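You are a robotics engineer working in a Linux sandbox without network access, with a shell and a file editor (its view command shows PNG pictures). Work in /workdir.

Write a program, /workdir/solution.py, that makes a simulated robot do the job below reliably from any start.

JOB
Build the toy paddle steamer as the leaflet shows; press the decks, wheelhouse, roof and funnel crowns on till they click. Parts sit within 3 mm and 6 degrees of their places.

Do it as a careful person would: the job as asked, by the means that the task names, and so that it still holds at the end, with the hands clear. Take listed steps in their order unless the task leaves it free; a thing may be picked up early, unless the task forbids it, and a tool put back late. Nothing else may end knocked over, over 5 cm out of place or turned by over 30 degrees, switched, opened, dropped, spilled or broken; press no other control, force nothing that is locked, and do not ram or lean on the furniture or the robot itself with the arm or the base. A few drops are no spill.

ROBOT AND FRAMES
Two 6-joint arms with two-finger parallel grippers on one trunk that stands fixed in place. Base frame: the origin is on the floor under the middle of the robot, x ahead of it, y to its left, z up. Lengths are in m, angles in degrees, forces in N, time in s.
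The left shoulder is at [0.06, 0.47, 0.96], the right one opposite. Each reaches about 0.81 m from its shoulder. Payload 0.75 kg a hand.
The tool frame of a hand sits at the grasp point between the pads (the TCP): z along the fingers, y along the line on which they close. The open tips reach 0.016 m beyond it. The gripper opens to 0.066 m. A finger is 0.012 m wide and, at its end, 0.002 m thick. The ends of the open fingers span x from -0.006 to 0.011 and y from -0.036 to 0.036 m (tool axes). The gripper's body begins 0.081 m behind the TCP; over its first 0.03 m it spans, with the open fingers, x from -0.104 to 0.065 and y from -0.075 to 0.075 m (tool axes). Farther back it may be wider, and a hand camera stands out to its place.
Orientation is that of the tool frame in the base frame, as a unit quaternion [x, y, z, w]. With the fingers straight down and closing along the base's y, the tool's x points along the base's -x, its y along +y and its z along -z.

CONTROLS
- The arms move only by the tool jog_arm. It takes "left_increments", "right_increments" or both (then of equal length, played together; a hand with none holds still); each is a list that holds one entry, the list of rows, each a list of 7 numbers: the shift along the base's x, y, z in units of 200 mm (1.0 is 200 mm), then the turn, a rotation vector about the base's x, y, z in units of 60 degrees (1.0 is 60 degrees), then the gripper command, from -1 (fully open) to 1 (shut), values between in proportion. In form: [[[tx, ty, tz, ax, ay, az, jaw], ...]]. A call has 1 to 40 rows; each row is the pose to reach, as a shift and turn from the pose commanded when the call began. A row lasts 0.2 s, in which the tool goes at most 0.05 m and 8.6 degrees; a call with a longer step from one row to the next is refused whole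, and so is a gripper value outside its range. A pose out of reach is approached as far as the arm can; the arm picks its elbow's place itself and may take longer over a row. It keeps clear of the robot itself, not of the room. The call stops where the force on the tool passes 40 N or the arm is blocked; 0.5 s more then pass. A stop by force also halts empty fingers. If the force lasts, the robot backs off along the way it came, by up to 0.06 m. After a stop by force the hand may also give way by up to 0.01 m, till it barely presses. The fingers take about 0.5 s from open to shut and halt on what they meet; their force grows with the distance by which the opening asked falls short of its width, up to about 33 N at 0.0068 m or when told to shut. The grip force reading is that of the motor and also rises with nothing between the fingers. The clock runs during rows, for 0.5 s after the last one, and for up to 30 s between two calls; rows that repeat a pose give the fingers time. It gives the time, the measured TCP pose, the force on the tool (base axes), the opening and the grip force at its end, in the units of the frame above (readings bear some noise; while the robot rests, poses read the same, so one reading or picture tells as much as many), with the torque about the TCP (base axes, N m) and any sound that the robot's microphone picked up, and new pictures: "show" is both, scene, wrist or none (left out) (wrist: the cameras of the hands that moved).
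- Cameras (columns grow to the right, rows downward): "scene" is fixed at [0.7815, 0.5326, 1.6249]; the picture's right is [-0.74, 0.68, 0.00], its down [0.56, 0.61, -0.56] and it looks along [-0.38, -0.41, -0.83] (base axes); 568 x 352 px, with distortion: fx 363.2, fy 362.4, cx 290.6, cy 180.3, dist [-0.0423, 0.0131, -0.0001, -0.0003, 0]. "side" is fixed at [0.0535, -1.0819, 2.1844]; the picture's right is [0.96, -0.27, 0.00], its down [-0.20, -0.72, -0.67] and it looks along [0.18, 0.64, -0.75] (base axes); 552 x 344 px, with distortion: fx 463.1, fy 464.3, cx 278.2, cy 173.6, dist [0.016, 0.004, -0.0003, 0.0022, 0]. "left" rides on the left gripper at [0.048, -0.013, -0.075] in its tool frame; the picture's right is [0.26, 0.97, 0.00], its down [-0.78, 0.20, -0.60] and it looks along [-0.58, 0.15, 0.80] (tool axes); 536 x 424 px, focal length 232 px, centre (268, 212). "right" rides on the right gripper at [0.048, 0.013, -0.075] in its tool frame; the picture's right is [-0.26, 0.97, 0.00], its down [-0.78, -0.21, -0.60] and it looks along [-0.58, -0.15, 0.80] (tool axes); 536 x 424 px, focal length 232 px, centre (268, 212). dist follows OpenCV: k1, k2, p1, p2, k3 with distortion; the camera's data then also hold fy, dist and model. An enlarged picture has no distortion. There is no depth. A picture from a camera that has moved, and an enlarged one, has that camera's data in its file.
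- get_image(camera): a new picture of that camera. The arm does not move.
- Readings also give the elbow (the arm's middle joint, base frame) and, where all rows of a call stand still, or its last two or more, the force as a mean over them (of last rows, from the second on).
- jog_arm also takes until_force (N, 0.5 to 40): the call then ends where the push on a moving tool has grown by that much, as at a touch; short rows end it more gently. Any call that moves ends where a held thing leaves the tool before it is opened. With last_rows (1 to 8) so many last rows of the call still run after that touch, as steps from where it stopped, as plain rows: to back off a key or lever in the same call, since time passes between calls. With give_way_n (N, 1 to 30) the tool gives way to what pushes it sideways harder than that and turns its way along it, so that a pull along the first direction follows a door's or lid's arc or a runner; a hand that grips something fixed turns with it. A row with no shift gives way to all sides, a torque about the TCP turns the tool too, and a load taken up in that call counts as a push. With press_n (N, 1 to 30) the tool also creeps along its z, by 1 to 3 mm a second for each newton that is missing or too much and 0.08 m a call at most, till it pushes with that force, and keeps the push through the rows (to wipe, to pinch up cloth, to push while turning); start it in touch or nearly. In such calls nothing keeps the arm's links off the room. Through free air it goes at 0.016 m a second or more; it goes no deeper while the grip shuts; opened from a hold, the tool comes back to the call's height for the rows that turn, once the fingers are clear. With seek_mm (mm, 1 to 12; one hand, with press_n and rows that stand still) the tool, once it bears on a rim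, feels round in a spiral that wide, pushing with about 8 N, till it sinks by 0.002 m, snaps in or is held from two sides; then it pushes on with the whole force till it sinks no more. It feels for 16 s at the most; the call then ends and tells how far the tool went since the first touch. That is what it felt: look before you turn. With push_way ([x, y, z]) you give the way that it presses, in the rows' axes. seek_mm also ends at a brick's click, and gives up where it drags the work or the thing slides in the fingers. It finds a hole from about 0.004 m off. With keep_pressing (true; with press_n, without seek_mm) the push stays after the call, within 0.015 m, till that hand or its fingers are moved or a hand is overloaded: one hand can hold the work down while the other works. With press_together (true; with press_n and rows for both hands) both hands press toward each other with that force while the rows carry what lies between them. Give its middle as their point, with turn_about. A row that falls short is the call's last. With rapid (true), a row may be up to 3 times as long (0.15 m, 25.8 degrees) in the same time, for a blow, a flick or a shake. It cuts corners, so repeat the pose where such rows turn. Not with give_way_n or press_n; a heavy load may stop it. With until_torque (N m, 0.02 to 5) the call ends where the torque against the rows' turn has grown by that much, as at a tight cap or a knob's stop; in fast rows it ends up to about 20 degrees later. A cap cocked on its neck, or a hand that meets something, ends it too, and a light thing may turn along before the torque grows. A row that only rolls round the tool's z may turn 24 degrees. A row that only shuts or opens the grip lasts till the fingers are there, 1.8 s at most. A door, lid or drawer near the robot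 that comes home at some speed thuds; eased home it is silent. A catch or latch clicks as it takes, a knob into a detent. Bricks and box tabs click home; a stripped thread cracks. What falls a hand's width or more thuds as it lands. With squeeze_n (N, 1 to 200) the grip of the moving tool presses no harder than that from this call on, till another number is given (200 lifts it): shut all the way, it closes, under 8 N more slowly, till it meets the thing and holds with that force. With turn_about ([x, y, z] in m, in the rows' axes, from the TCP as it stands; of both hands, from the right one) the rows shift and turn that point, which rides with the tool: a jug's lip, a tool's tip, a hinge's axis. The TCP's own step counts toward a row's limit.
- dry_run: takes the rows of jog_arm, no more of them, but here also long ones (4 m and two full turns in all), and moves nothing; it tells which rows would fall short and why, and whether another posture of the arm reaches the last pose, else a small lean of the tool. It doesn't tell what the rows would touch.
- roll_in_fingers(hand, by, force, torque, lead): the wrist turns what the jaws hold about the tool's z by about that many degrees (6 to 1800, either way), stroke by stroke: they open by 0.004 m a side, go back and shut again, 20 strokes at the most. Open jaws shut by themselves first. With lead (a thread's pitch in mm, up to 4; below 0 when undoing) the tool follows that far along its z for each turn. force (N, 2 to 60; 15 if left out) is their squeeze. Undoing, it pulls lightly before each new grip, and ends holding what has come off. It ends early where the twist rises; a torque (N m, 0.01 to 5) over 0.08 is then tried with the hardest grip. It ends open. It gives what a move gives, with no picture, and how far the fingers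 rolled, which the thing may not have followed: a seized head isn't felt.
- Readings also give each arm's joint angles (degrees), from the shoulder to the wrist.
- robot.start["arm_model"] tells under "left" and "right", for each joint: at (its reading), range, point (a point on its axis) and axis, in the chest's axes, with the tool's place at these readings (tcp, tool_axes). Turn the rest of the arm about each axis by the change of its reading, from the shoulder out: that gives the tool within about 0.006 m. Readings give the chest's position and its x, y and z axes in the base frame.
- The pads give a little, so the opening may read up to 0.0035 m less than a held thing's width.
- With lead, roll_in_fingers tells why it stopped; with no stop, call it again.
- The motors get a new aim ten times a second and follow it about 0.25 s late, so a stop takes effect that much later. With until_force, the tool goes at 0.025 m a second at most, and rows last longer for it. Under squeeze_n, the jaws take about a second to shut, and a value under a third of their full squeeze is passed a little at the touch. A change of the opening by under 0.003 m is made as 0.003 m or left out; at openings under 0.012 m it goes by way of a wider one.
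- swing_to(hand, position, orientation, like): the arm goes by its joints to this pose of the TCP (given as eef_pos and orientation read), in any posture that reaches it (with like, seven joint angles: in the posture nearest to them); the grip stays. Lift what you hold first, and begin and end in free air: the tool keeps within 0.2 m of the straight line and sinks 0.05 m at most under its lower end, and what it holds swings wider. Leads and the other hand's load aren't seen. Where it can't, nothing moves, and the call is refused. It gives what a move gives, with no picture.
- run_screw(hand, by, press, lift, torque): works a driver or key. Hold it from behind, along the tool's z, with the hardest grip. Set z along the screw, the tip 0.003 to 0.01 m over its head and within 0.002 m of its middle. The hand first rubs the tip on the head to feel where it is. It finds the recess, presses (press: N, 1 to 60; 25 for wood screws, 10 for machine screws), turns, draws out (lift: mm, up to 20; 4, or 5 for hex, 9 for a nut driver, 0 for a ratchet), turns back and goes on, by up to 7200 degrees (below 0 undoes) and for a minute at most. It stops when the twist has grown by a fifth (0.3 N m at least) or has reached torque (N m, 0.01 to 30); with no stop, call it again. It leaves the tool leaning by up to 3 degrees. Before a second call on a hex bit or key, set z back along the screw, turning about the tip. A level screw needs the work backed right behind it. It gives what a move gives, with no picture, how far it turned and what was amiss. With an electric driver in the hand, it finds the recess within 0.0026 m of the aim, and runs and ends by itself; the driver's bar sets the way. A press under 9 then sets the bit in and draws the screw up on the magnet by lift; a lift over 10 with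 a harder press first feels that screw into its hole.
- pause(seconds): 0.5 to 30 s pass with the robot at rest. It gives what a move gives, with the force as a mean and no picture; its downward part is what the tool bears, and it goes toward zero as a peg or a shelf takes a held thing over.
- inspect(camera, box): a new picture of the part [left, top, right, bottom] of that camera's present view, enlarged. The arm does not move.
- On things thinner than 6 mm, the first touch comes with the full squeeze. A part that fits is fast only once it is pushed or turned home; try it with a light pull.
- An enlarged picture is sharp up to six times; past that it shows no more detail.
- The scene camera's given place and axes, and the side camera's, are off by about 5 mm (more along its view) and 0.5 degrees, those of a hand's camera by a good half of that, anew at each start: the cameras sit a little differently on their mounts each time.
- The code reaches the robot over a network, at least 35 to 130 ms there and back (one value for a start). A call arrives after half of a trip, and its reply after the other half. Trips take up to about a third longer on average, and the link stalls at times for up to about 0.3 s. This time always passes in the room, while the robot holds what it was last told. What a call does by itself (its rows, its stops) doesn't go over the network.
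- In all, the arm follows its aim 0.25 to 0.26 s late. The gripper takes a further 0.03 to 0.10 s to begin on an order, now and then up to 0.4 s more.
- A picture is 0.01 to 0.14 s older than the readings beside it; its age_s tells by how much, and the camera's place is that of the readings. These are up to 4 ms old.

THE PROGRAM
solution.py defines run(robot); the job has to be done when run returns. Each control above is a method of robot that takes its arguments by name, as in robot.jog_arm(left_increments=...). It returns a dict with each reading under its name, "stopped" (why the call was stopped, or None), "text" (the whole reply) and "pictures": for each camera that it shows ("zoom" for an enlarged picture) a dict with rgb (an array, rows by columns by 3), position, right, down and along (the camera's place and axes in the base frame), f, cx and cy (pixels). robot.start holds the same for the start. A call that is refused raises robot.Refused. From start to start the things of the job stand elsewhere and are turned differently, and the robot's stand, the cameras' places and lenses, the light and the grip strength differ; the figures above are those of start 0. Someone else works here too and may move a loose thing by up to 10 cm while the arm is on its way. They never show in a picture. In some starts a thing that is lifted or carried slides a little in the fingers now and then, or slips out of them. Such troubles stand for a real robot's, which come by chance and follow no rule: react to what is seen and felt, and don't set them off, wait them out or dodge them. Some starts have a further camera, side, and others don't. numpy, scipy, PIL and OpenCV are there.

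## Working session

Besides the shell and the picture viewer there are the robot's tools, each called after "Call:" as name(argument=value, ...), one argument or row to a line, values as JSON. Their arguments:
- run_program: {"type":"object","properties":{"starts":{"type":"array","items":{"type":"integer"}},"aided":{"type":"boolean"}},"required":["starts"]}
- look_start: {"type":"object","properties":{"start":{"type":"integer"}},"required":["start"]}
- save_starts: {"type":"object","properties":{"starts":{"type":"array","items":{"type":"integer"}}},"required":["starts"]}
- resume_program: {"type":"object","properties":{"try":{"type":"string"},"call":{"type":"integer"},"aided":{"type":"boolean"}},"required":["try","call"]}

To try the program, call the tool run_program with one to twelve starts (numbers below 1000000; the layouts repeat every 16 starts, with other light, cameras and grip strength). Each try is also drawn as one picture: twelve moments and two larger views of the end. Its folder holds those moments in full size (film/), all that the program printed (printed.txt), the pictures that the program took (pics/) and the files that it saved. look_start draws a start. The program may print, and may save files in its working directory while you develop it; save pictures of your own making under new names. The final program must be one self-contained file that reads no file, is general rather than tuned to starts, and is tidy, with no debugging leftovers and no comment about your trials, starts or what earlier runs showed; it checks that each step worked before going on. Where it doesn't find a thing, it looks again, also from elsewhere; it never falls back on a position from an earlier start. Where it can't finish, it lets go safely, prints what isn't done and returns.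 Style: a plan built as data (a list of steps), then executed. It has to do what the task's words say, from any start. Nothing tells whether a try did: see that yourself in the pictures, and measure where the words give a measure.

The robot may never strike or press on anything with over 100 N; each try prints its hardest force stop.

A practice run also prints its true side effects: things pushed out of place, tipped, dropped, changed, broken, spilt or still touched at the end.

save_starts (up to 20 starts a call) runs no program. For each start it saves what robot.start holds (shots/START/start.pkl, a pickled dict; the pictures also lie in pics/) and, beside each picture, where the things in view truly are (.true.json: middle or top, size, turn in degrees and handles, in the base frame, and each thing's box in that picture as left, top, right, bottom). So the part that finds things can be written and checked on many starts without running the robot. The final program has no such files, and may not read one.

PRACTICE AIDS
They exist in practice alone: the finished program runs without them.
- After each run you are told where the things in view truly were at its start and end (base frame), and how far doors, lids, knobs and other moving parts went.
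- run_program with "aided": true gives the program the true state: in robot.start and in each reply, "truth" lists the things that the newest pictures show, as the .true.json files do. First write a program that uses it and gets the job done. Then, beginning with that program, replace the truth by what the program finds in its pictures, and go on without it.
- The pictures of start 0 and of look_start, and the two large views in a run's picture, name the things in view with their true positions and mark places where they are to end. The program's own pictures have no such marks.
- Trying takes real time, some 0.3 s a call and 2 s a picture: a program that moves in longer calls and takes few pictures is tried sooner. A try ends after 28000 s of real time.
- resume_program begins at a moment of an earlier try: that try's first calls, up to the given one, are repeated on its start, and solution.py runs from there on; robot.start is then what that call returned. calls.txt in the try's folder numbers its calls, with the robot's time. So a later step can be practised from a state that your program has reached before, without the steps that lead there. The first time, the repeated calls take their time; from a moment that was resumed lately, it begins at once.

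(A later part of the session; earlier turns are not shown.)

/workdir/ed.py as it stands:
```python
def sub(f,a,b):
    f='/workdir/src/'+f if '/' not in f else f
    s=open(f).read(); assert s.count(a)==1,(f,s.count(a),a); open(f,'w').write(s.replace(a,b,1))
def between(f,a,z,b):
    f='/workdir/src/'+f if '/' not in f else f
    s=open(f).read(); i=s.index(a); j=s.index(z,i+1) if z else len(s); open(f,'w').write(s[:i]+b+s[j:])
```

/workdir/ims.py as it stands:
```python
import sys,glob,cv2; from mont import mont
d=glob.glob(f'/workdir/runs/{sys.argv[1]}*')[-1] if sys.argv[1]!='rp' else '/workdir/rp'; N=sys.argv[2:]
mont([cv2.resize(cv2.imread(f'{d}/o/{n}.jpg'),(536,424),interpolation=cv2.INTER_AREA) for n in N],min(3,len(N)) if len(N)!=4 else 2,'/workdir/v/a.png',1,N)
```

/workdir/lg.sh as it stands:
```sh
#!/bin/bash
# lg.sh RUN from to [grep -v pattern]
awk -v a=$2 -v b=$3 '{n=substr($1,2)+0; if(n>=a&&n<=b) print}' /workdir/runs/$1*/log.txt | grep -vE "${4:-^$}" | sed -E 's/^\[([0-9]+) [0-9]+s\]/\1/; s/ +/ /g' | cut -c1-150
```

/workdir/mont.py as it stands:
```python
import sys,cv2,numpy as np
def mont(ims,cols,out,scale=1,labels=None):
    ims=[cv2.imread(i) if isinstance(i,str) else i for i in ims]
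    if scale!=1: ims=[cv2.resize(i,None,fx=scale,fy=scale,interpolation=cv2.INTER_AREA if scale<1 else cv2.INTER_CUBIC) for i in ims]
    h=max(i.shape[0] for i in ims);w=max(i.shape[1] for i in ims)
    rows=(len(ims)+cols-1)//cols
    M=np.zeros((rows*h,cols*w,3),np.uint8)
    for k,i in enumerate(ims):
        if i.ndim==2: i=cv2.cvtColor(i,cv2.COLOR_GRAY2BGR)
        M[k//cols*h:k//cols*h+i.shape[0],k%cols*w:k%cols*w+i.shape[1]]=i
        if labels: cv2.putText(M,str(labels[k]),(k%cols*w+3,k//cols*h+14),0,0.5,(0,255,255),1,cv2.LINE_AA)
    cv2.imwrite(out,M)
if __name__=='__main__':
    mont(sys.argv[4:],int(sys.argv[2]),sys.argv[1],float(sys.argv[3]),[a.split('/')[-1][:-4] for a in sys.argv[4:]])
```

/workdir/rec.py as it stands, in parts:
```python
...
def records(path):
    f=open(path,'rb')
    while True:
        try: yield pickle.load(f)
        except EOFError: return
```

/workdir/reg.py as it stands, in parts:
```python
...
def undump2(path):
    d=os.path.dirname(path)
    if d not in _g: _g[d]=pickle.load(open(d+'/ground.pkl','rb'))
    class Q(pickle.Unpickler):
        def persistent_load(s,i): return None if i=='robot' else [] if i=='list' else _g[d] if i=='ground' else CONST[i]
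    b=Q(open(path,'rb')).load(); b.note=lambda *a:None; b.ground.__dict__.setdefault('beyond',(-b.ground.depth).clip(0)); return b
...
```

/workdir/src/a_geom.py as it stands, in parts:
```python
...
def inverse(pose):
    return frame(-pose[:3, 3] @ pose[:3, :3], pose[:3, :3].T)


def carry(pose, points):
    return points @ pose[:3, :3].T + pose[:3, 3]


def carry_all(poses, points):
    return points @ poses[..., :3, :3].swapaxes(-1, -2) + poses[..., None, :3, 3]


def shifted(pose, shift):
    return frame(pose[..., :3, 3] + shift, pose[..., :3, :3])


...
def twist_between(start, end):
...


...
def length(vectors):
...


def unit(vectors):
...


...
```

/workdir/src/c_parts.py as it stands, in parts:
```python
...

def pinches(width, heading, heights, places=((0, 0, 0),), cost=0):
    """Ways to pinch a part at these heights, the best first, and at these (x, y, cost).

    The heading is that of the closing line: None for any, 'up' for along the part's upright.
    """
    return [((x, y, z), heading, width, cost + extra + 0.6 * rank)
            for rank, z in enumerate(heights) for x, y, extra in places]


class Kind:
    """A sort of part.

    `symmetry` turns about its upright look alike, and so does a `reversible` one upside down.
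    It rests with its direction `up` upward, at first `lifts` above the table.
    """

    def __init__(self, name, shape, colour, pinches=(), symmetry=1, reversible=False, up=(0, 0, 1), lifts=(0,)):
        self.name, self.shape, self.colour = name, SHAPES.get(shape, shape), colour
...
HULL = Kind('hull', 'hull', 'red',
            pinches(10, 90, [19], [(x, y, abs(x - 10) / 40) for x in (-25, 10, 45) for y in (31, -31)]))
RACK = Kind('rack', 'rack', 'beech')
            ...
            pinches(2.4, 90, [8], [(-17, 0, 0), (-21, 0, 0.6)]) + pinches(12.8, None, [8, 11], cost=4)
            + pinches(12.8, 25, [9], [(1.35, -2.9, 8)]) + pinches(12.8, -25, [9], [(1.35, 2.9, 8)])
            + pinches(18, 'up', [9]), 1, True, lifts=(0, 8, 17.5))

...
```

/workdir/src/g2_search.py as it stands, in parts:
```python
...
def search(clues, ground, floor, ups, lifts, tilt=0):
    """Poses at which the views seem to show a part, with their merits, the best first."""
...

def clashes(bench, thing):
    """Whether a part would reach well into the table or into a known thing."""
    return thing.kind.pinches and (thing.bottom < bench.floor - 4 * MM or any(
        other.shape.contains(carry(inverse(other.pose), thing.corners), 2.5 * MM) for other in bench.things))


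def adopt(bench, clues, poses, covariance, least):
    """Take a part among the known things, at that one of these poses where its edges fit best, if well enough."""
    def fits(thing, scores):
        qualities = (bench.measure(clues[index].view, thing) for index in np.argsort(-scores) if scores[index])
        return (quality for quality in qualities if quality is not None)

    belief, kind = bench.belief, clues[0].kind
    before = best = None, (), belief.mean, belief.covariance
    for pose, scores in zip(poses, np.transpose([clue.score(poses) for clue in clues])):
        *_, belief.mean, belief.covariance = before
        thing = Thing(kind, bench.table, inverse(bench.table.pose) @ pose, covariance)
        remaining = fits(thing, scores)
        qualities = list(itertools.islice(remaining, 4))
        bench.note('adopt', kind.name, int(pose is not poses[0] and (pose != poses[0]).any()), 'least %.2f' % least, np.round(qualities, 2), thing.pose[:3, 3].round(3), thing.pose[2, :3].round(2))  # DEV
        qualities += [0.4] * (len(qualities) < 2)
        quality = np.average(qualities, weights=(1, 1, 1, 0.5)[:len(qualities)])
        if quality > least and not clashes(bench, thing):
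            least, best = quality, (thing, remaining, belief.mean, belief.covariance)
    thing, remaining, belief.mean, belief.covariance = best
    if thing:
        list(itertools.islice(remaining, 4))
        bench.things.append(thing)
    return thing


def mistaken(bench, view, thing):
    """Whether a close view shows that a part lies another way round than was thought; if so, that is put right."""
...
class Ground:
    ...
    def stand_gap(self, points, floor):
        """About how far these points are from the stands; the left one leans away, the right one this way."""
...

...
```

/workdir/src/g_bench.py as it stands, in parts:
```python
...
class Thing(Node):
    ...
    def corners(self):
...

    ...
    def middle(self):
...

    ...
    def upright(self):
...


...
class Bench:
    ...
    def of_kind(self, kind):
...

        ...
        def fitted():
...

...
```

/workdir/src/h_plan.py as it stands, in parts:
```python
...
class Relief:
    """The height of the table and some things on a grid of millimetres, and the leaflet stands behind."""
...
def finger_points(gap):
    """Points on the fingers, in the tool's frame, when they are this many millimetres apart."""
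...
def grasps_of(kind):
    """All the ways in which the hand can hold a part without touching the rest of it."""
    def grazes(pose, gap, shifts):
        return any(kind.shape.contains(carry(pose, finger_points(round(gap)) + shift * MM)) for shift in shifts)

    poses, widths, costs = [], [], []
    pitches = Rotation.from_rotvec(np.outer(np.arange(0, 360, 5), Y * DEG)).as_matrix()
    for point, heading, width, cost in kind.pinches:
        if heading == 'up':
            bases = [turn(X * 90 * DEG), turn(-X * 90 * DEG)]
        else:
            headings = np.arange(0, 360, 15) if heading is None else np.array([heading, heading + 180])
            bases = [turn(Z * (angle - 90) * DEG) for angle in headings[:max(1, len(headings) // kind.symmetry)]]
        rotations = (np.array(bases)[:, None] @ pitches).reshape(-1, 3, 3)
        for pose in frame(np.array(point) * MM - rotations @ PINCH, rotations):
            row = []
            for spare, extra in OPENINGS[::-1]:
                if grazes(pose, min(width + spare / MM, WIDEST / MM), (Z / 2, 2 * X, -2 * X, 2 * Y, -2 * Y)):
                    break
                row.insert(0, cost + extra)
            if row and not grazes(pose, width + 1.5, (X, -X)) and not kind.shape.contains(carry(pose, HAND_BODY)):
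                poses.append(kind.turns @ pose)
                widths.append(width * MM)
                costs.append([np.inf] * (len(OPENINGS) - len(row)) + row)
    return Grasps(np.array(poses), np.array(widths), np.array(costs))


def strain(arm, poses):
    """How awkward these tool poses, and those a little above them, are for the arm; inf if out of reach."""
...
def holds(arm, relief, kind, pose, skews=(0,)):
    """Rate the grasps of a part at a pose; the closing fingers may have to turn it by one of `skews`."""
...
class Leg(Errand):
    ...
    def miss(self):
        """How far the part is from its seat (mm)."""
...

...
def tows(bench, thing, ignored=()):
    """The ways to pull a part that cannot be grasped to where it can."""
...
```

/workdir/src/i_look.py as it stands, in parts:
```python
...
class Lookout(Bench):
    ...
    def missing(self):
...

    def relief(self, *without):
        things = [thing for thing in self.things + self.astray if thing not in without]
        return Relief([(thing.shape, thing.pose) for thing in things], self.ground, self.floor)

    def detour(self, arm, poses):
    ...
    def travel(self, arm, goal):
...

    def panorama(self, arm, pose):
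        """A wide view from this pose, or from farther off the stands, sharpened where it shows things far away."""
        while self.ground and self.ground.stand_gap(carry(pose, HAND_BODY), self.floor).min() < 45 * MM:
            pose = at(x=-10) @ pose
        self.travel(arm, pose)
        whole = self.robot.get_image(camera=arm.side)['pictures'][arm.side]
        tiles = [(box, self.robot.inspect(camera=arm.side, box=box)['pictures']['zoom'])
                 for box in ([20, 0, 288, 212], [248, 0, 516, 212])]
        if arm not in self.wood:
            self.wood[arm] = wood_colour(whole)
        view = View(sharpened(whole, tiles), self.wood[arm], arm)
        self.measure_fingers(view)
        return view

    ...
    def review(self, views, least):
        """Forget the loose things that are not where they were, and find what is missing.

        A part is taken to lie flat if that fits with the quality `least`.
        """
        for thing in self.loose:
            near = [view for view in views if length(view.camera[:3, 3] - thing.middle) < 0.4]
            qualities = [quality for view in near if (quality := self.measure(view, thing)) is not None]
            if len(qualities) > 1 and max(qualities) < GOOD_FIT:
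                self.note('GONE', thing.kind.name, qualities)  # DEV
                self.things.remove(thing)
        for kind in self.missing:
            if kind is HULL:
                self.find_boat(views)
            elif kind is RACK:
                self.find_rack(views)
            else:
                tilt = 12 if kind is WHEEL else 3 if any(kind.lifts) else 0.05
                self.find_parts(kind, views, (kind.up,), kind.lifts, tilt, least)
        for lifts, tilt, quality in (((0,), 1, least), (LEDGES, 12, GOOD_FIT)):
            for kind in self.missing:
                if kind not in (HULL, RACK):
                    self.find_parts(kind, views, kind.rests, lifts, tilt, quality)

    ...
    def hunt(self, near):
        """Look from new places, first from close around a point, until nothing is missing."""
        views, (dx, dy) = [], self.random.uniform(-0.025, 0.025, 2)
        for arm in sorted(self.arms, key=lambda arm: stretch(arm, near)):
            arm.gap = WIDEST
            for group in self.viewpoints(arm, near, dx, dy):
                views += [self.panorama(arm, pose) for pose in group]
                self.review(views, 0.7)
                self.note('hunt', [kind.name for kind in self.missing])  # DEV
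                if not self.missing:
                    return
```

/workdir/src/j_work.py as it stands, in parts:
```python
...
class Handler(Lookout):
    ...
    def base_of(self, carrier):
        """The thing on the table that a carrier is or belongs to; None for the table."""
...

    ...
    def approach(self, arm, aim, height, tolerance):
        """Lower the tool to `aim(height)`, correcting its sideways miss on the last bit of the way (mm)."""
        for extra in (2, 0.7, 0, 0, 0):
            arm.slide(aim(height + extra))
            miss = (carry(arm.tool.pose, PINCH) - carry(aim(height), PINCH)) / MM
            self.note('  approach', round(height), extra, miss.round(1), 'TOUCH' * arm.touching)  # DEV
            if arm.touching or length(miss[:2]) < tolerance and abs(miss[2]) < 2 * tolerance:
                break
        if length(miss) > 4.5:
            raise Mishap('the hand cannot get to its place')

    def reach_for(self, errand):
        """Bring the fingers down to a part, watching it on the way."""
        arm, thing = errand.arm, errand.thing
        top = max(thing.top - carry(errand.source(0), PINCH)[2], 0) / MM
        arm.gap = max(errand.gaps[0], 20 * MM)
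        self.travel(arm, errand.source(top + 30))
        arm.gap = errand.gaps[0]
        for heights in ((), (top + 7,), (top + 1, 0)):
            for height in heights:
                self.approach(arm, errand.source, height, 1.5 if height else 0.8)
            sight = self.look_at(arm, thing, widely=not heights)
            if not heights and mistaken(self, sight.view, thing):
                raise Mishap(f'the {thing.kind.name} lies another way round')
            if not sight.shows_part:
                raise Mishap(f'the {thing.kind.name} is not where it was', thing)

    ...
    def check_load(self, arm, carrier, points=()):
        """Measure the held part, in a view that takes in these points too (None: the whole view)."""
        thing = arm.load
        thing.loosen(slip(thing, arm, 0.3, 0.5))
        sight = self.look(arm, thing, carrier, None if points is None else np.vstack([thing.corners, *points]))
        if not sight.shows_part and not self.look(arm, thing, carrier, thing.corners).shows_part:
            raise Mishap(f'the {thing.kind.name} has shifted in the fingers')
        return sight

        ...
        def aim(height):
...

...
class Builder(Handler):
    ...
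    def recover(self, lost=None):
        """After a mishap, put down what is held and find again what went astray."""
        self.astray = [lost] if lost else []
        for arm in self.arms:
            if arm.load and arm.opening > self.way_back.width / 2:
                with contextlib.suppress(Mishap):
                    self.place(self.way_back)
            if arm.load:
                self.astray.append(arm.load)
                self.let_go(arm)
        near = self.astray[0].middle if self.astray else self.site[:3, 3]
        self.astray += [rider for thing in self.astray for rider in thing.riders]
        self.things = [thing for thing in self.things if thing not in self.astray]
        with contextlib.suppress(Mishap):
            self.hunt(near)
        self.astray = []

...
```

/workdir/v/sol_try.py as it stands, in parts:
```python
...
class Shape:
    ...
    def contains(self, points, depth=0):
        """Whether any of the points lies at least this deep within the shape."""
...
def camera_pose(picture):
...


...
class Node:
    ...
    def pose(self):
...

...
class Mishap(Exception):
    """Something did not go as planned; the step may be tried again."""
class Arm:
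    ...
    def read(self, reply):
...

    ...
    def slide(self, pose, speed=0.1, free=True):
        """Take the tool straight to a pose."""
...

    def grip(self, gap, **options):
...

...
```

View /workdir/v/a.png

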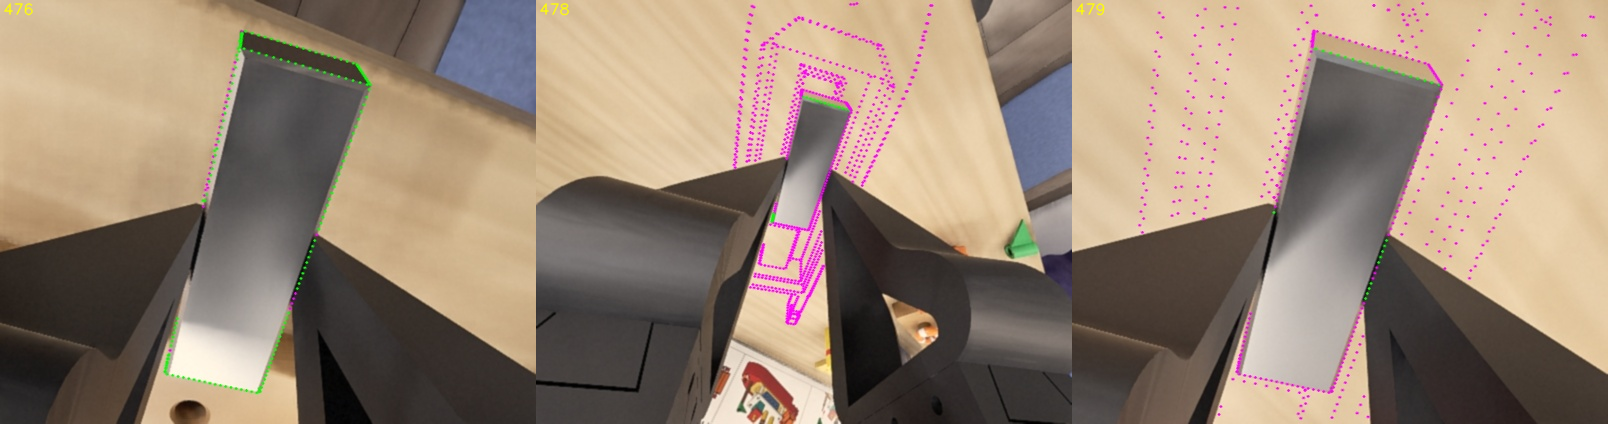

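```bash
cd /workdir && python ims.py 056_start164 914 938 942 947; cat > t68.py <<'EOF'
from reg import *
from mont import mont
for n in (914,938,942,947):
    b=undump2(f'runs/056_start164/s/{n}.pkl'); t=b.of_kind(FLAG)[0]
    print(n,(t.middle/MM).round(1),t.pose[:3,:3].T.round(2).tolist(),round((t.bottom-b.floor)/MM,1),b.floor,b.ground.stand_gap(t.corners,b.floor).min()/MM)
print(b.ground.stands)
EOF
python t68.py; ls runs/056_start164/s | sort -n | tail -5; ls runs/056_start164/pics | tail -30 | tr '\n' ' '; grep -h "LEG flag" runs/05[1-6]*/log.txt runs/04[4-9]*/log.txt| grep -v "flag -> flag left cost [0-9]\.\|cost 1[0-9]\." | cut -c1-150
```

```text
914 [705.3 176.  748.8] [[0.1, 0.97, 0.2], [0.8, 0.04, -0.6], [-0.6, 0.22, -0.77]] -0.8 0.7411226169844265 7.971778013966792
938 [708.  174.7 748.4] [[-0.03, 0.97, 0.24], [0.54, 0.22, -0.81], [-0.84, 0.11, -0.54]] 0.1 0.7411039904119403 4.767438706503776
942 [708.  175.9 747.8] [[0.0, 0.96, 0.29], [0.58, 0.24, -0.78], [-0.82, 0.17, -0.55]] 0.1 0.7411039015729924 4.696574167625935
947 [708.2 175.9 748. ] [[-0.05, 0.95, 0.3], [0.6, 0.27, -0.75], [-0.8, 0.14, -0.59]] 0.2 0.7411039577686729 4.054879404819172
[[ 0.99   0.139  0.     0.672]
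 [-0.139  0.99   0.    -0.145]
 [ 0.     0.     1.     0.   ]
 [ 0.     0.     0.     1.   ]]
912.pkl
914.pkl
938.pkl
942.pkl
947.pkl
973_zoom.json 973_zoom.png 975_right.json 975_right.png 976_zoom.json 976_zoom.png 977_zoom.json 977_zoom.png 979_right.json 979_right.png 980_zoom.json 980_zoom.png 981_zoom.json 981_zoom.png 983_right.json 983_right.png 985_zoom.json 985_zoom.png 986_zoom.json 986_zoom.png 988_right.json 988_right.png 989_zoom.json 989_zoom.png 990_zoom.json 990_zoom.png 993_zoom.json 993_zoom.png 997_zoom.json 997_zoom.png [986 1097s] LEG flag -> flag right cost 5.7 tilt 5/5 skew 0 pinch [-17.  -0.  10.] spare [16. 16.] [ 0.4  -0.02] [ 0.42 -0.13] real 1549 cpu 136 rss 7
[803 929s] LEG flag -> flag right cost 6.0 tilt 5/5 skew 0 pinch [-17.  -0.  10.] spare [16. 16.] [0.34 0.01] [ 0.4  -0.15] real 1312 cpu 126 rss 764
[913 962s] LEG flag -> flag left cost 49.9 tilt 37/60 skew 0 pinch [1. 3. 9.] spare [ 6. 16.] [0.42 0.31] [0.46 0.12] real 1429 cpu 126 rss 729
[245 283s] LEG flag -> table left cost 9.0 tilt 10/10 skew 0 pinch [-17.  -0.  10.] spare [16. 16.] [0.58 0.29] [0.49 0.22] real 447 cpu 91 rss 745
[1085 1260s] LEG flag -> flag right cost 6.4 tilt 10/10 skew 0 pinch [-17.  -0.  10.] spare [16. 16.] [0.34 0.07] [ 0.41 -0.04] real 1594 cpu 150 rss 
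[758 882s] LEG flag -> flag right cost 6.2 tilt 10/10 skew 0 pinch [-17.  -0.  10.] spare [16. 16.] [0.4  0.02] [ 0.35 -0.07] real 1188 cpu 116 rss 76
[789 875s] LEG flag -> table left cost 28.6 tilt 41/40 skew 0 pinch [ 0. -0. 10.] spare [16. 16.] [0.57 0.03] [0.56 0.2 ] real 1184 cpu 115 rss 755
[772 885s] LEG flag -> flag right cost 6.6 tilt 10/10 skew 0 pinch [-17.  -0.  10.] spare [16. 16.] [0.42 0.02] [ 0.34 -0.08] real 1326 cpu 119 rss 73
[828 943s] LEG flag -> table left cost 49.6 tilt 42/50 skew 0 pinch [ 1. -3.  9.] spare [10. 16.] [0.42 0.09] [0.37 0.  ] real 1396 cpu 134 rss 732
[847 1000s] LEG flag -> table left cost 45.3 tilt 47/50 skew 0 pinch [1. 3. 9.] spare [ 6. 16.] [0.7  0.19] [0.43 0.05] real 1433 cpu 121 rss 765
[857 1015s] LEG flag -> table left cost 84.3 tilt 50/16 skew 16 pinch [1. 3. 9.] spare [10. 16.] [0.7  0.19] [0.42 0.04] real 1461 cpu 135 rss 765
[883 1058s] LEG flag -> table right cost 41.0 tilt 42/50 skew 0 pinch [1. 3. 9.] spare [10. 16.] [0.41 0.03] [ 0.45 -0.32] real 1504 cpu 139 rss 765
[905 1094s] LEG flag -> flag right cost 6.9 tilt 5/5 skew 0 pinch [-17.  -0.  10.] spare [16. 16.] [ 0.43 -0.3 ] [ 0.39 -0.1 ] real 1538 cpu 141 rss 7
[244 264s] LEG flag -> table left cost 8.6 tilt 10/10 skew 0 pinch [-17.  -0.  10.] spare [16. 16.] [0.58 0.29] [0.47 0.09] real 436 cpu 95 rss 757
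[240 271s] LEG flag -> table left cost 9.5 tilt 4/5 skew 0 pinch [-17.  -0.  10.] spare [16. 16.] [0.53 0.2 ] [0.44 0.22] real 435 cpu 92 rss 730
[227 264s] LEG flag -> table left cost 9.0 tilt 4/5 skew 0 pinch [-17.  -0.  10.] spare [16. 16.] [0.55 0.27] [0.37 0.06] real 424 cpu 90 rss 729
[803 886s] LEG flag -> flag right cost 6.0 tilt 10/10 skew 0 pinch [-17.  -0.  10.] spare [16. 16.] [0.33 0.01] [ 0.41 -0.14] real 1262 cpu 121 rss 75
[775 893s] LEG flag -> table left cost 28.4 tilt 41/40 skew 0 pinch [ 0. -0. 10.] spare [16. 16.] [0.58 0.03] [0.56 0.2 ] real 1276 cpu 113 rss 727
[912 1082s] LEG flag -> table left cost 68.6 tilt 41/18 skew 0 pinch [ 1. -3.  9.] spare [16. 16.] [0.7  0.19] [0.43 0.03] real 1502 cpu 141 rss 766
[935 1112s] LEG flag -> table left cost 73.5 tilt 38/16 skew 0 pinch [ 1. -3.  9.] spare [16. 16.] [0.7  0.19] [0.42 0.03] real 1537 cpu 151 rss 766
[244 284s] LEG flag -> table left cost 8.5 tilt 10/10 skew 0 pinch [-17.  -0.  10.] spare [16. 16.] [0.58 0.29] [0.46 0.08] real 308 cpu 55 rss 758
[249 288s] LEG flag -> table left cost 8.7 tilt 1/10 skew 0 pinch [-17.  -0.  10.] spare [16. 16.] [0.51 0.3 ] [0.37 0.1 ] real 394 cpu 79 rss 757
[932 1034s] LEG flag -> flag left cost 28.6 tilt 40/40 skew 0 pinch [ 0. -0. 10.] spare [16. 16.] [0.58 0.03] [ 0.39 -0.  ] real 1271 cpu 116 rss 731
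[227 267s] LEG flag -> table left cost 9.1 tilt 5/5 skew 0 pinch [-17.  -0.  10.] spare [16. 16.] [0.56 0.27] [0.37 0.06] real 377 cpu 78 rss 734
[809 923s] LEG flag -> table left cost 57.1 tilt 34/6 skew 0 pinch [0. 0. 9.] spare [ 6. 16.] [0.61 0.29] [0.35 0.14] real 1086 cpu 118 rss 759
[225 257s] LEG flag -> table left cost 9.3 tilt 1/10 skew 0 pinch [-17.  -0.  10.] spare [16. 16.] [0.52 0.3 ] [0.37 0.11] real 349 cpu 71 rss 757
```

View /workdir/v/a.png

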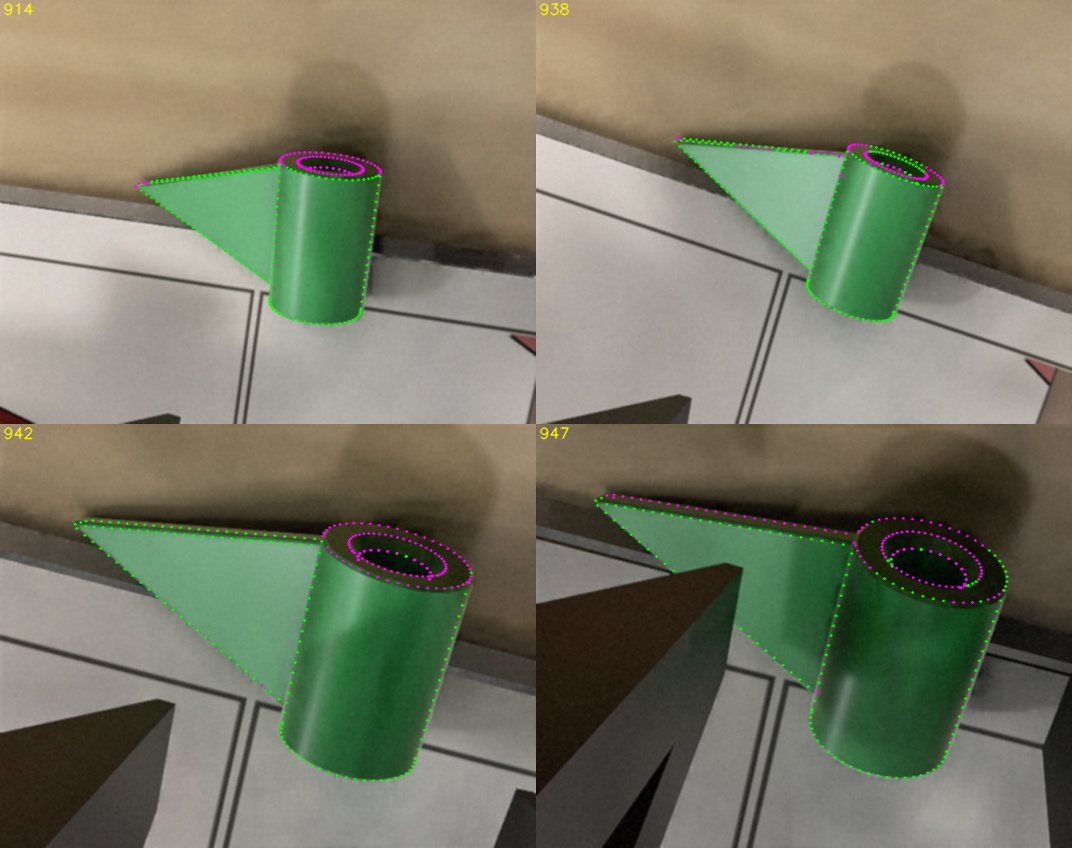

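```bash
cd /workdir && cat > t68.py <<'EOF'
from reg import *
from mont import mont
I=[];N=[]
for n,(name,kw,out) in enumerate(records('runs/056_start164/rec.pkl')):
    if 915<n<962 and out.get('pictures'):
        p=list(out['pictures'].values())[0]; q=carry(inverse(camera_pose(p)),np.array([.71,.174,.75])); u=q[:2]/q[2]*p['f']+(p['cx'],p['cy']); r=.05/q[2]*p['f']
        if 0<u[0]<536 and 0<u[1]<424:
            I.append(cv2.resize(cv2.getRectSubPix(p['rgb'][...,::-1].copy(),(int(2*r),int(2*r)),tuple(u)),(300,300),interpolation=cv2.INTER_CUBIC)); N.append(n)
print(N); mont(I[:10],5,'v/a.png',1,N[:10])
EOF
python t68.py; ls runs/056_start164/film | tr '\n' ' '; grep "adopt flag" runs/056_start164/log.txt | awk '{print}' | cut -c1-130 | tail -42 | awk 'NR%3==0'
```

```text
[921, 925, 929, 933, 935, 938, 942, 947, 951, 952, 953, 955, 956, 959]
00_0s.png 01_32s.png 02_100s.png 03_147s.png 04_204s.png 05_290s.png 06_404s.png 07_560s.png 08_769s.png 09_902s.png 10_1054s.png 11_1220s.png [981 1179s] adopt flag 1 least 0.85 [0.32 0.32 0.34] [0.709 0.181 0.76 ] [-0.17 -0.   -0.99]
[981 1179s] adopt flag 1 least 0.85 [0.35 0.25 0.32] [0.7   0.179 0.759] [ 0.01 -0.01 -1.  ]
[989 1193s] adopt flag 0 least 0.70 [0.45 0.46] [0.724 0.177 0.74 ] [0. 0. 1.]
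[989 1193s] adopt flag 0 least 0.82 [0.45 0.42] [0.7   0.19  0.762] [0. 0. 1.]
[989 1193s] adopt flag 1 least 0.76 [0.32 0.31] [0.711 0.19  0.747] [-0.14 -0.99  0.  ]
[989 1193s] adopt flag 1 least 0.76 [0.77 0.72] [0.735 0.184 0.747] [-0.02  1.    0.01]
[989 1193s] adopt flag 1 least 0.76 [0.39 0.43] [0.72  0.179 0.741] [0.02 0.01 1.  ]
[989 1193s] adopt flag 1 least 0.76 [0.41 0.53] [0.745 0.17  0.748] [-0.02  1.    0.01]
[989 1193s] adopt flag 1 least 0.76 [0.32 0.28] [0.704 0.195 0.759] [ 0.  0. -1.]
[997 1207s] adopt flag 0 least 0.70 [0.4 0.4] [0.705 0.191 0.758] [0. 0. 1.]
[997 1207s] adopt flag 0 least 0.70 [0.77 0.84] [0.732 0.166 0.747] [ 0.15 -0.99  0.02]
[997 1207s] adopt flag 1 least 0.81 [0.37 0.36] [0.709 0.182 0.76 ] [-0.15  0.01 -0.99]
[997 1207s] adopt flag 1 least 0.81 [0.3  0.41] [0.7   0.186 0.759] [ 0.01 -0.01 -1.  ]
[997 1207s] adopt flag 1 least 0.81 [0.45 0.43] [0.747 0.169 0.748] [-0.    1.    0.01]
```

View /workdir/v/a.png

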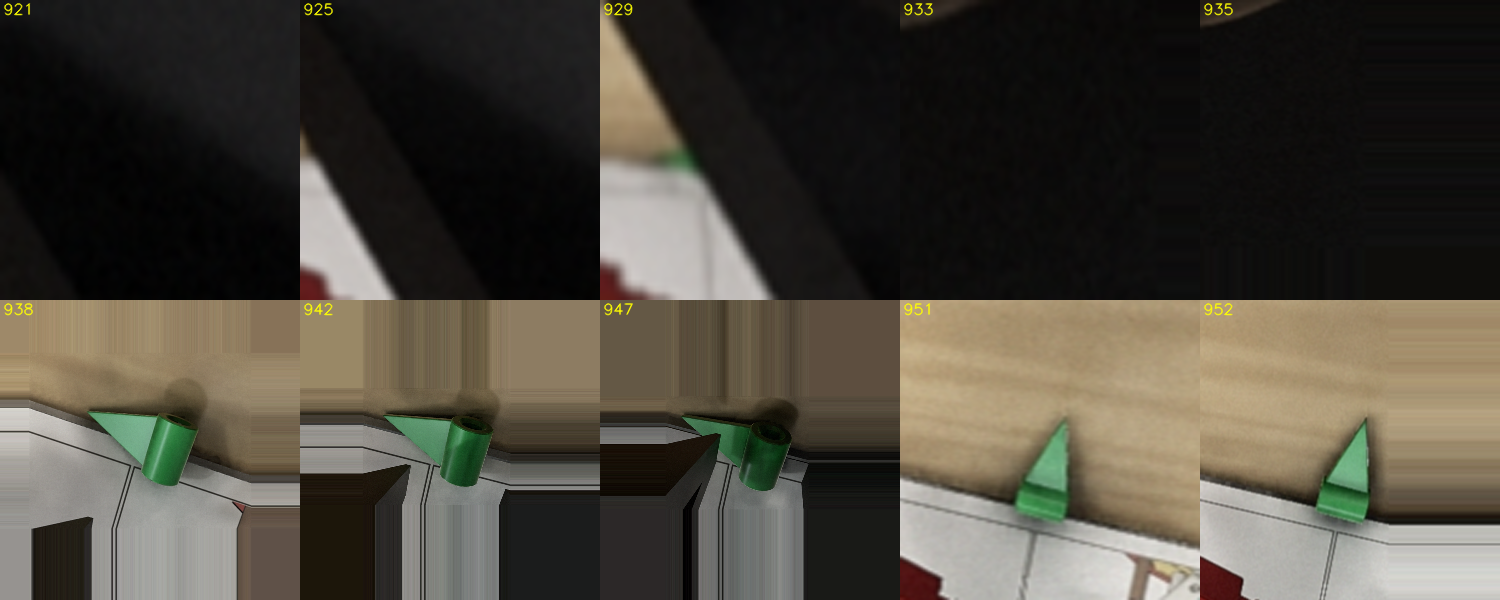

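```bash
cd /workdir && python - <<'EOF'
import cv2,numpy as np
a=cv2.imread('runs/056_start164/film/10_1054s.png'); b=cv2.imread('runs/056_start164/film/11_1220s.png'); print(a.shape)
d=cv2.absdiff(a,b)*3
cv2.imwrite('v/a.png',np.hstack([a,b,d]))
EOF
cat > t68.py <<'EOF'
from reg import *
for n,(name,kw,out) in enumerate(records('runs/056_start164/rec.pkl')):
    if (912<n<916 or 935<n<952) and name=='jog_arm': print(n,out['t'],out['left_eef_pos'],out['left_contact_force'],out['left_opening'],out.get('heard'),len(list(kw.values())[0][0]),list(kw)[0][:4])
EOF
python t68.py; grep -l "flag -> table left cost .* \[0.[67][0-9]* *0.1[789]\]" runs/0[345]*/log.txt
```

```text
(400, 640, 3)
913 1095.6 [0.6943, 0.1895, 0.8014] [-5.0, 3.3, 1.7] 0.0289 None 21 left
915 1100.3 [0.3006, 0.3958, 1.0045] [1.8, -1.3, 0.3] 0.0289 None 18 left
936 1124.0 [0.3004, 0.396, 1.0045] [2.9, -1.4, 1.6] 0.0289 None 11 righ
937 1128.3 [0.6947, 0.1858, 0.8028] [-5.1, 2.3, 1.1] 0.0289 None 18 left
939 1129.9 [0.7001, 0.1821, 0.7894] [-5.7, 2.8, 1.3] 0.0289 None 3 left
940 1130.9 [0.6997, 0.183, 0.7847] [-0.8, 0.9, 0.6] 0.0289 None 2 left
941 1132.0 [0.6979, 0.184, 0.7809] [-1.7, 0.7, 0.1] 0.0289 None 2 left
943 1133.4 [0.6963, 0.1823, 0.7755] [6.4, -3.2, -2.8] 0.0289 None 3 left
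944 1134.5 [0.6972, 0.1834, 0.7714] [-0.7, 0.2, 1.2] 0.0289 None 2 left
945 1135.5 [0.6962, 0.1829, 0.767] [-1.8, 1.2, 1.4] 0.0289 None 2 left
946 1136.5 [0.6966, 0.183, 0.7672] [0.7, 0.9, 0.3] 0.0289 None 2 left
948 1137.8 [0.6977, 0.1839, 0.769] [1.3, -1.0, 0.5] 0.0 None 1 left
949 1138.8 [0.6966, 0.1847, 0.7655] [-2.4, 0.8, 0.7] 0.0291 None 1 left
950 1141.0 [0.657, 0.1851, 0.8672] [-0.7, 0.4, -2.1] 0.066 None 7 left
runs/043_start20/log.txt
runs/054_start116/log.txt
runs/056_start164/log.txt
```

View /workdir/v/a.png

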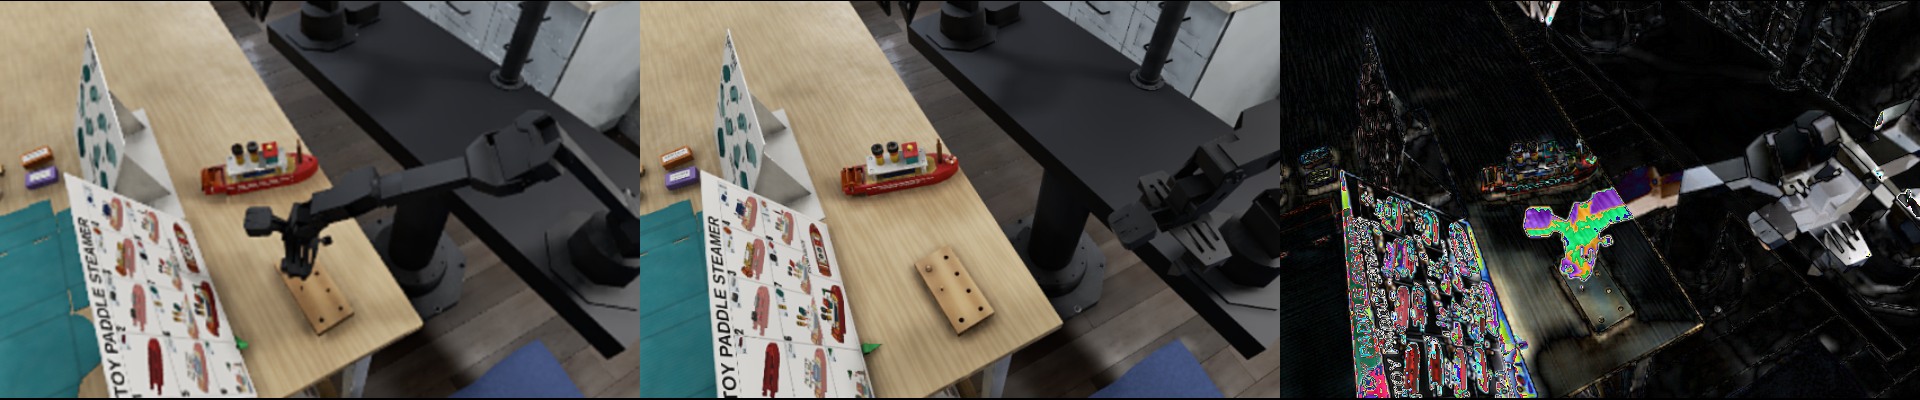

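```bash
cd /workdir && cat > t69.py <<'EOF'
from reg import *
cases=[('056_start164',942)]
for f in ('043_start20','054_start116'):
    log=open(f'runs/{f}/log.txt').read(); a=int(re.search(r'\[(\d+) \d+s\] LEG flag',log)[1]); N=[int(m[1]) for m in re.finditer(r'\[(\d+) \d+s\]   look flag',log) if int(m[1])>a]; cases.append((f,N[1]))
if __name__=='__main__':
  for f,n in cases:
    b=undump2(f'runs/{f}/s/{n}.pkl'); t=b.of_kind(FLAG)[0]; arm=b.arms[0]; R=b.relief(t); G=grasps_of(FLAG)
    print(f,n,t.middle.round(3),t.pose[2,:3].round(2),'gap',b.ground.stand_gap(t.corners,b.floor).min()/MM)
    H=holds(arm,R,FLAG,t.pose,SKEWS); P=(carry_all(G.poses[:,0],PINCH[None])[:,0]/MM).round(1)
    keys=[(round(w/MM,1),abs(p[1])) for w,p in zip(G.widths,P)]
    for k in sorted(set(keys)):
        rows=np.array([i for i,x in enumerate(keys) if x==k]); i=rows[H.costs[rows].argmin()]
        T=(t.pose@G.poses[rows]).reshape(-1,4,4); S=strain(arm,T); j=S.argmin()
        fp=carry(T[j],finger_points(round(k[0]+6)))
        print('  ',k,'best %.1f'%H.costs[i],H.tools[i][:3,2].round(2),'| least strain %.1f'%S[j],T[j][:3,2].round(2),'stand %.1f body %.1f floor %.1f'%(b.ground.stand_gap(fp,b.floor).min()/MM,b.ground.stand_gap(carry(T[j],HAND_BODY),b.floor).min()/MM,(fp[:,2].min()-b.floor)/MM),np.isfinite(S).sum())
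    print('  tows',[(round(x.cost),x.pull.round(3)) for x in tows(b,t)][:4])
EOF
python t69.py
```

```text
056_start164 942 [0.708 0.176 0.748] [ 0.29 -0.78 -0.55] gap 4.696574167625935
   (np.float64(2.4), np.float64(0.0)) best inf [0. 0. 0.] | least strain inf [-0.82  0.17 -0.55] stand -66.6 body -138.4 floor -1.5 0
   (np.float64(12.8), np.float64(0.0)) best 9.7 [ 0.57 -0.29 -0.77] | least strain 4.6 [ 0.57 -0.29 -0.77] stand 9.7 body 59.1 floor 3.3 21
   (np.float64(12.8), np.float64(2.9)) best 12.9 [ 0.59 -0.2  -0.78] | least strain 4.5 [ 0.59 -0.2  -0.78] stand 12.5 body 65.0 floor 7.8 8
   (np.float64(18.0), np.float64(0.0)) best inf [0. 0. 0.] | least strain inf [-0.58 -0.24  0.78] stand -83.0 body -151.4 floor -86.9 0
  tows []
043_start20 900 [0.708 0.171 0.739] [-0.07 -0.76 -0.64] gap 3.9450414477735105
   (np.float64(2.4), np.float64(0.0)) best inf [0. 0. 0.] | least strain inf [-0.74  0.19 -0.64] stand -51.2 body -104.3 floor 4.9 0
   (np.float64(12.8), np.float64(0.0)) best inf [0. 0. 0.] | least strain inf [ 0.42 -0.71 -0.57] stand 3.2 body 25.6 floor -0.0 0
   (np.float64(12.8), np.float64(2.9)) best 26.8 [ 0.57 -0.49 -0.66] | least strain inf [ 0.76 -0.62 -0.18] stand 7.1 body 45.9 floor -20.1 0
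   (np.float64(18.0), np.float64(0.0)) best inf [0. 0. 0.] | least strain inf [-0.59  0.25  0.76] stand -81.7 body -178.7 floor -84.0 0
  tows []
054_start116 859 [0.703 0.168 0.749] [-0.12  0.82  0.57] gap 5.588945854262257
   (np.float64(2.4), np.float64(0.0)) best inf [0. 0. 0.] | least strain inf [ 0.79 -0.23  0.57] stand 4.5 body -13.4 floor -68.3 0
   (np.float64(12.8), np.float64(0.0)) best inf [0. 0. 0.] | least strain inf [-0.67 -0.19  0.71] stand -76.6 body -126.5 floor -81.0 0
   (np.float64(12.8), np.float64(2.9)) best 25.6 [ 0.54 -0.55 -0.64] | least strain inf [-0.95  0.03  0.32] stand -77.8 body -128.6 floor -57.3 0
   (np.float64(18.0), np.float64(0.0)) best inf [0. 0. 0.] | least strain inf [ 0.5  -0.29 -0.82] stand 6.7 body 54.0 floor 0.0 0
  tows []
```

```bash
cd /workdir && ./lg.sh 054_start116 847 885 adopt | grep -v approach | cut -c1-150; python - <<'EOF'
import re,glob
for f in sorted(glob.glob('runs/05[1-6]*/log.txt')):
    L=[l for l in open(f) if 'LEG' in l or '  look' in l]
    for a,b in zip(L,L[1:]):
        if 'LEG' in a and 'look' in b:
            d,r=map(float,re.findall(r'd([\d.]+)/([\d.]+)',b)[-1])
            if r>7 or d>5: print(f[9:-8],b.strip())
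EOF
```

```text
847 look hull 0.92 d1.5/0.7; life ring 0.81 d0.2/0.6
847 PLACED life ring life ring [ 0.1 -0.1 0.1] [-0.2 0.4 0.5]
847 LEG flag -> table left cost 45.3 tilt 47/50 skew 0 pinch [1. 3. 9.] spare [ 6. 16.] [0.7 0.19] [0.43 0.05] real 1433 cpu 121 rss 765
849 look flag 0.43 d1.5/0.4
849 MISHAP the flag is not where it was
857 hunt []
857 LEG flag -> table left cost 84.3 tilt 50/16 skew 16 pinch [1. 3. 9.] spare [10. 16.] [0.7 0.19] [0.42 0.04] real 1461 cpu 135 rss 765
859 JUMP flag 0.72>0.60
859 look flag 0.72 d1.8/24.3
862 JUMP flag 0.89>0.79
862 look flag 0.89 d1.5/9.2
870 look flag 0.81 d1.1/0.5
871 grip 11.1 12.8
873 JUMP flag 0.97>0.75
873 look flag 0.97 d0.6/15.5
873 inhand [ -4.6 1.7 -4.4 -14.8 5. 14. ]
876 look flag 0.99 d0.0/0.4
878 look flag 0.98 d0.0/0.2
879 mouth [-0.5 0.5 3.1]
880 down 0.0 [ 0.9 -2.5 1.4] F [-0.8, 2.3, 1.3] 
883 look flag 0.97 d2.7/0.5
883 PLACED table flag [ 1. -2.1 -0. ] [ 0.1 -0.5 0. ]
883 LEG flag -> table right cost 41.0 tilt 42/50 skew 0 pinch [1. 3. 9.] spare [10. 16.] [0.41 0.03] [ 0.45 -0.32] real 1504 cpu 139 rss 765
start57 [915 969s]   look flag 0.99 d1.3/9.3
start52 [532 693s]   look pillar 0.06 d6.7/3.5
start116 [859 1032s]   look flag 0.72 d1.8/24.3
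start164 [914 1096s]   look flag 0.85 d3.9/19.0
start167 [366 420s]   look ballast 0.44 d3.8/7.1
```

```bash
cd /workdir && cat > e1.py <<'EOF'
from ed import *
between('c_parts.py','def pinches(','class Kind:','''def pinches(width, heading, heights, places=((0, 0, 0),), cost=0, bite=np.inf):
    """Ways to pinch a part at these heights, the best first, and at these (x, y, cost).

    The heading is that of the closing line: None for any, 'up' for along the part's upright.
    The fingertips reach no farther than `bite` past that upright.
    """
    return [((x, y, z), heading, width, bite, cost + extra + 0.6 * rank)
            for rank, z in enumerate(heights) for x, y, extra in places]


''')
sub('c_parts.py','''            + pinches(12.8, 25, [9], [(1.35, -2.9, 8)]) + pinches(12.8, -25, [9], [(1.35, 2.9, 8)])
''','''            + [pinch for heading in (25, -25, 35, -35) for pinch in pinches(12.8, heading, [9], cost=8, bite=1.2)]
''')
sub('h_plan.py','''    for point, heading, width, cost in kind.pinches:''','''    for point, heading, width, bite, cost in kind.pinches:''')
sub('h_plan.py','''            row = []
            for spare''','''            inward, row = unit(pose[:3, 2] * (1, 1, 0)), []
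            pose = shifted(pose, min(bite * MM - (carry(pose, finger_points(0)) @ inward).max(), 0) * inward)
            for spare''')
between('g2_search.py','def clashes(','def adopt(','''def clashes(bench, thing):
    """Whether a part would reach well into the table or into a known thing, or stand sunk in one."""
    feet = thing.corners[thing.corners[:, 2] < thing.bottom + MM] + 2 * MM * Z
    for other in bench.things:
        inward = inverse(other.pose)
        if (other.shape.contains(carry(inward, thing.corners), 2.5 * MM)
                or all(other.shape.contains(foot[None], 1.2 * MM) for foot in carry(inward, feet))):
            return True
    return thing.bottom < bench.floor - 4 * MM


''')
sub('g2_search.py','''        if quality > least and not clashes(bench, thing):''','''        if quality > least and (kind is RACK or not clashes(bench, thing)):''')
sub('i_look.py','''        self.travel(arm, pose)
        whole =''','''        self.travel(arm, pose)
        if arm.gap < WIDEST:
            arm.grip(WIDEST)
        whole =''')
sub('i_look.py','''            arm.gap = WIDEST
''','')
sub('i_look.py','''        things = [thing for thing in self.things + self.astray if thing not in without]
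        return Relief([(thing.shape, thing.pose) for thing in things], self.ground, self.floor)
''','''        things = {*self.things, *self.astray, *self.fitted.values()} - {self.table, *without}
        return Relief([(thing.shape, thing.pose) for thing in things], self.ground, self.floor)

    def forget(self, thing):
        self.things = [other for other in self.things if other not in [thing] + thing.riders]
''')
sub('i_look.py','''        """Forget the loose things that are not where they were, and find what is missing.
''','''        """Forget the boat and the loose parts if they are not where they were, and find what is missing.
''')
sub('i_look.py','''        for thing in self.loose:
            near =''','''        for thing in [hull for hull in self.of_kind(HULL) if 'hull' in self.fitted] + self.loose:
            near =''')
sub('i_look.py','''                self.things.remove(thing)''','''                self.forget(thing)''')
sub('j_work.py','''        near = self.astray[0].middle if self.astray else self.site[:3, 3]
        self.astray += [rider for thing in self.astray for rider in thing.riders]
        self.things = [thing for thing in self.things if thing not in self.astray]
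        with contextlib.suppress(Mishap):
            self.hunt(near)
''','''        for thing in self.astray:
            self.forget(thing)
        with contextlib.suppress(Mishap):
            self.hunt(self.astray[0].middle if self.astray else self.site[:3, 3])
''')
sub('j_work.py','''            raise Mishap(f'the {thing.kind.name} has shifted in the fingers')
''','''            lost = None if sight.allows_base else self.base_of(carrier)
            raise Mishap(f'the {thing.kind.name} has shifted in the fingers', lost)
''')
sub('j_work.py','''        for extra in (2, 0.7, 0, 0, 0):
            arm.slide(aim(height + extra))''','''        for extra, leeway in ((2, 1), (0.7, 1), (0, 1), (0, 1), (0, 2), (0, 3), (0, 3)):
            arm.slide(aim(height + extra))''')
sub('j_work.py','''            if arm.touching or length(miss[:2]) < tolerance and abs(miss[2]) < 2 * tolerance:''','''            if arm.touching or max(length(miss[:2]), abs(miss[2]) / 2) < leeway * tolerance:''')
sub('j_work.py','''        arm, thing = errand.arm, errand.thing
        top =''','''        arm, thing, expected = errand.arm, errand.thing, errand.thing.pose
        top =''')
sub('j_work.py','''            if not heights and mistaken(self, sight.view, thing):
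''','''            turned = length(twist_between(expected, thing.pose)[3:]) > 14 * DEG
            if turned or not heights and mistaken(self, sight.view, thing):
''')
EOF
python e1.py; sed -i 's/keys=\[(round(w\/MM,1),abs(p\[1\]))/keys=[(round(w\/MM,1),abs(p[1])>.05)/' t69.py; python t69.py | grep -v "2.4\|18.0"; grep -n "pinches" src/[d-j]*.py
```

```text
056_start164 942 [0.708 0.176 0.748] [ 0.29 -0.78 -0.55] gap 4.696574167625935
   (np.float64(12.8), np.False_) best 9.7 [ 0.57 -0.29 -0.77] | least strain 4.6 [ 0.57 -0.29 -0.77] stand 9.7 body 59.1 floor 3.3 21
   (np.float64(12.8), np.True_) best 13.4 [ 0.59 -0.2  -0.78] | least strain 4.6 [ 0.59 -0.2  -0.78] stand 10.5 body 63.0 floor 5.9 12
  tows []
043_start20 900 [0.708 0.171 0.739] [-0.07 -0.76 -0.64] gap 3.9450414477735105
   (np.float64(12.8), np.False_) best inf [0. 0. 0.] | least strain inf [ 0.42 -0.71 -0.57] stand 3.2 body 25.6 floor -0.0 0
   (np.float64(12.8), np.True_) best inf [0. 0. 0.] | least strain inf [-0.78  0.25 -0.58] stand -81.8 body -161.8 floor -13.8 0
  tows []
054_start116 859 [0.703 0.168 0.749] [-0.12  0.82  0.57] gap 5.588945854262257
   (np.float64(12.8), np.False_) best inf [0. 0. 0.] | least strain inf [-0.67 -0.19  0.71] stand -76.6 body -126.5 floor -81.0 0
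   (np.float64(12.8), np.True_) best inf [0. 0. 0.] | least strain inf [ 0.84 -0.22  0.5 ] stand 26.8 body 11.3 floor -45.9 0
  tows []
src/h_plan.py:117:    for point, heading, width, bite, cost in kind.pinches:
```

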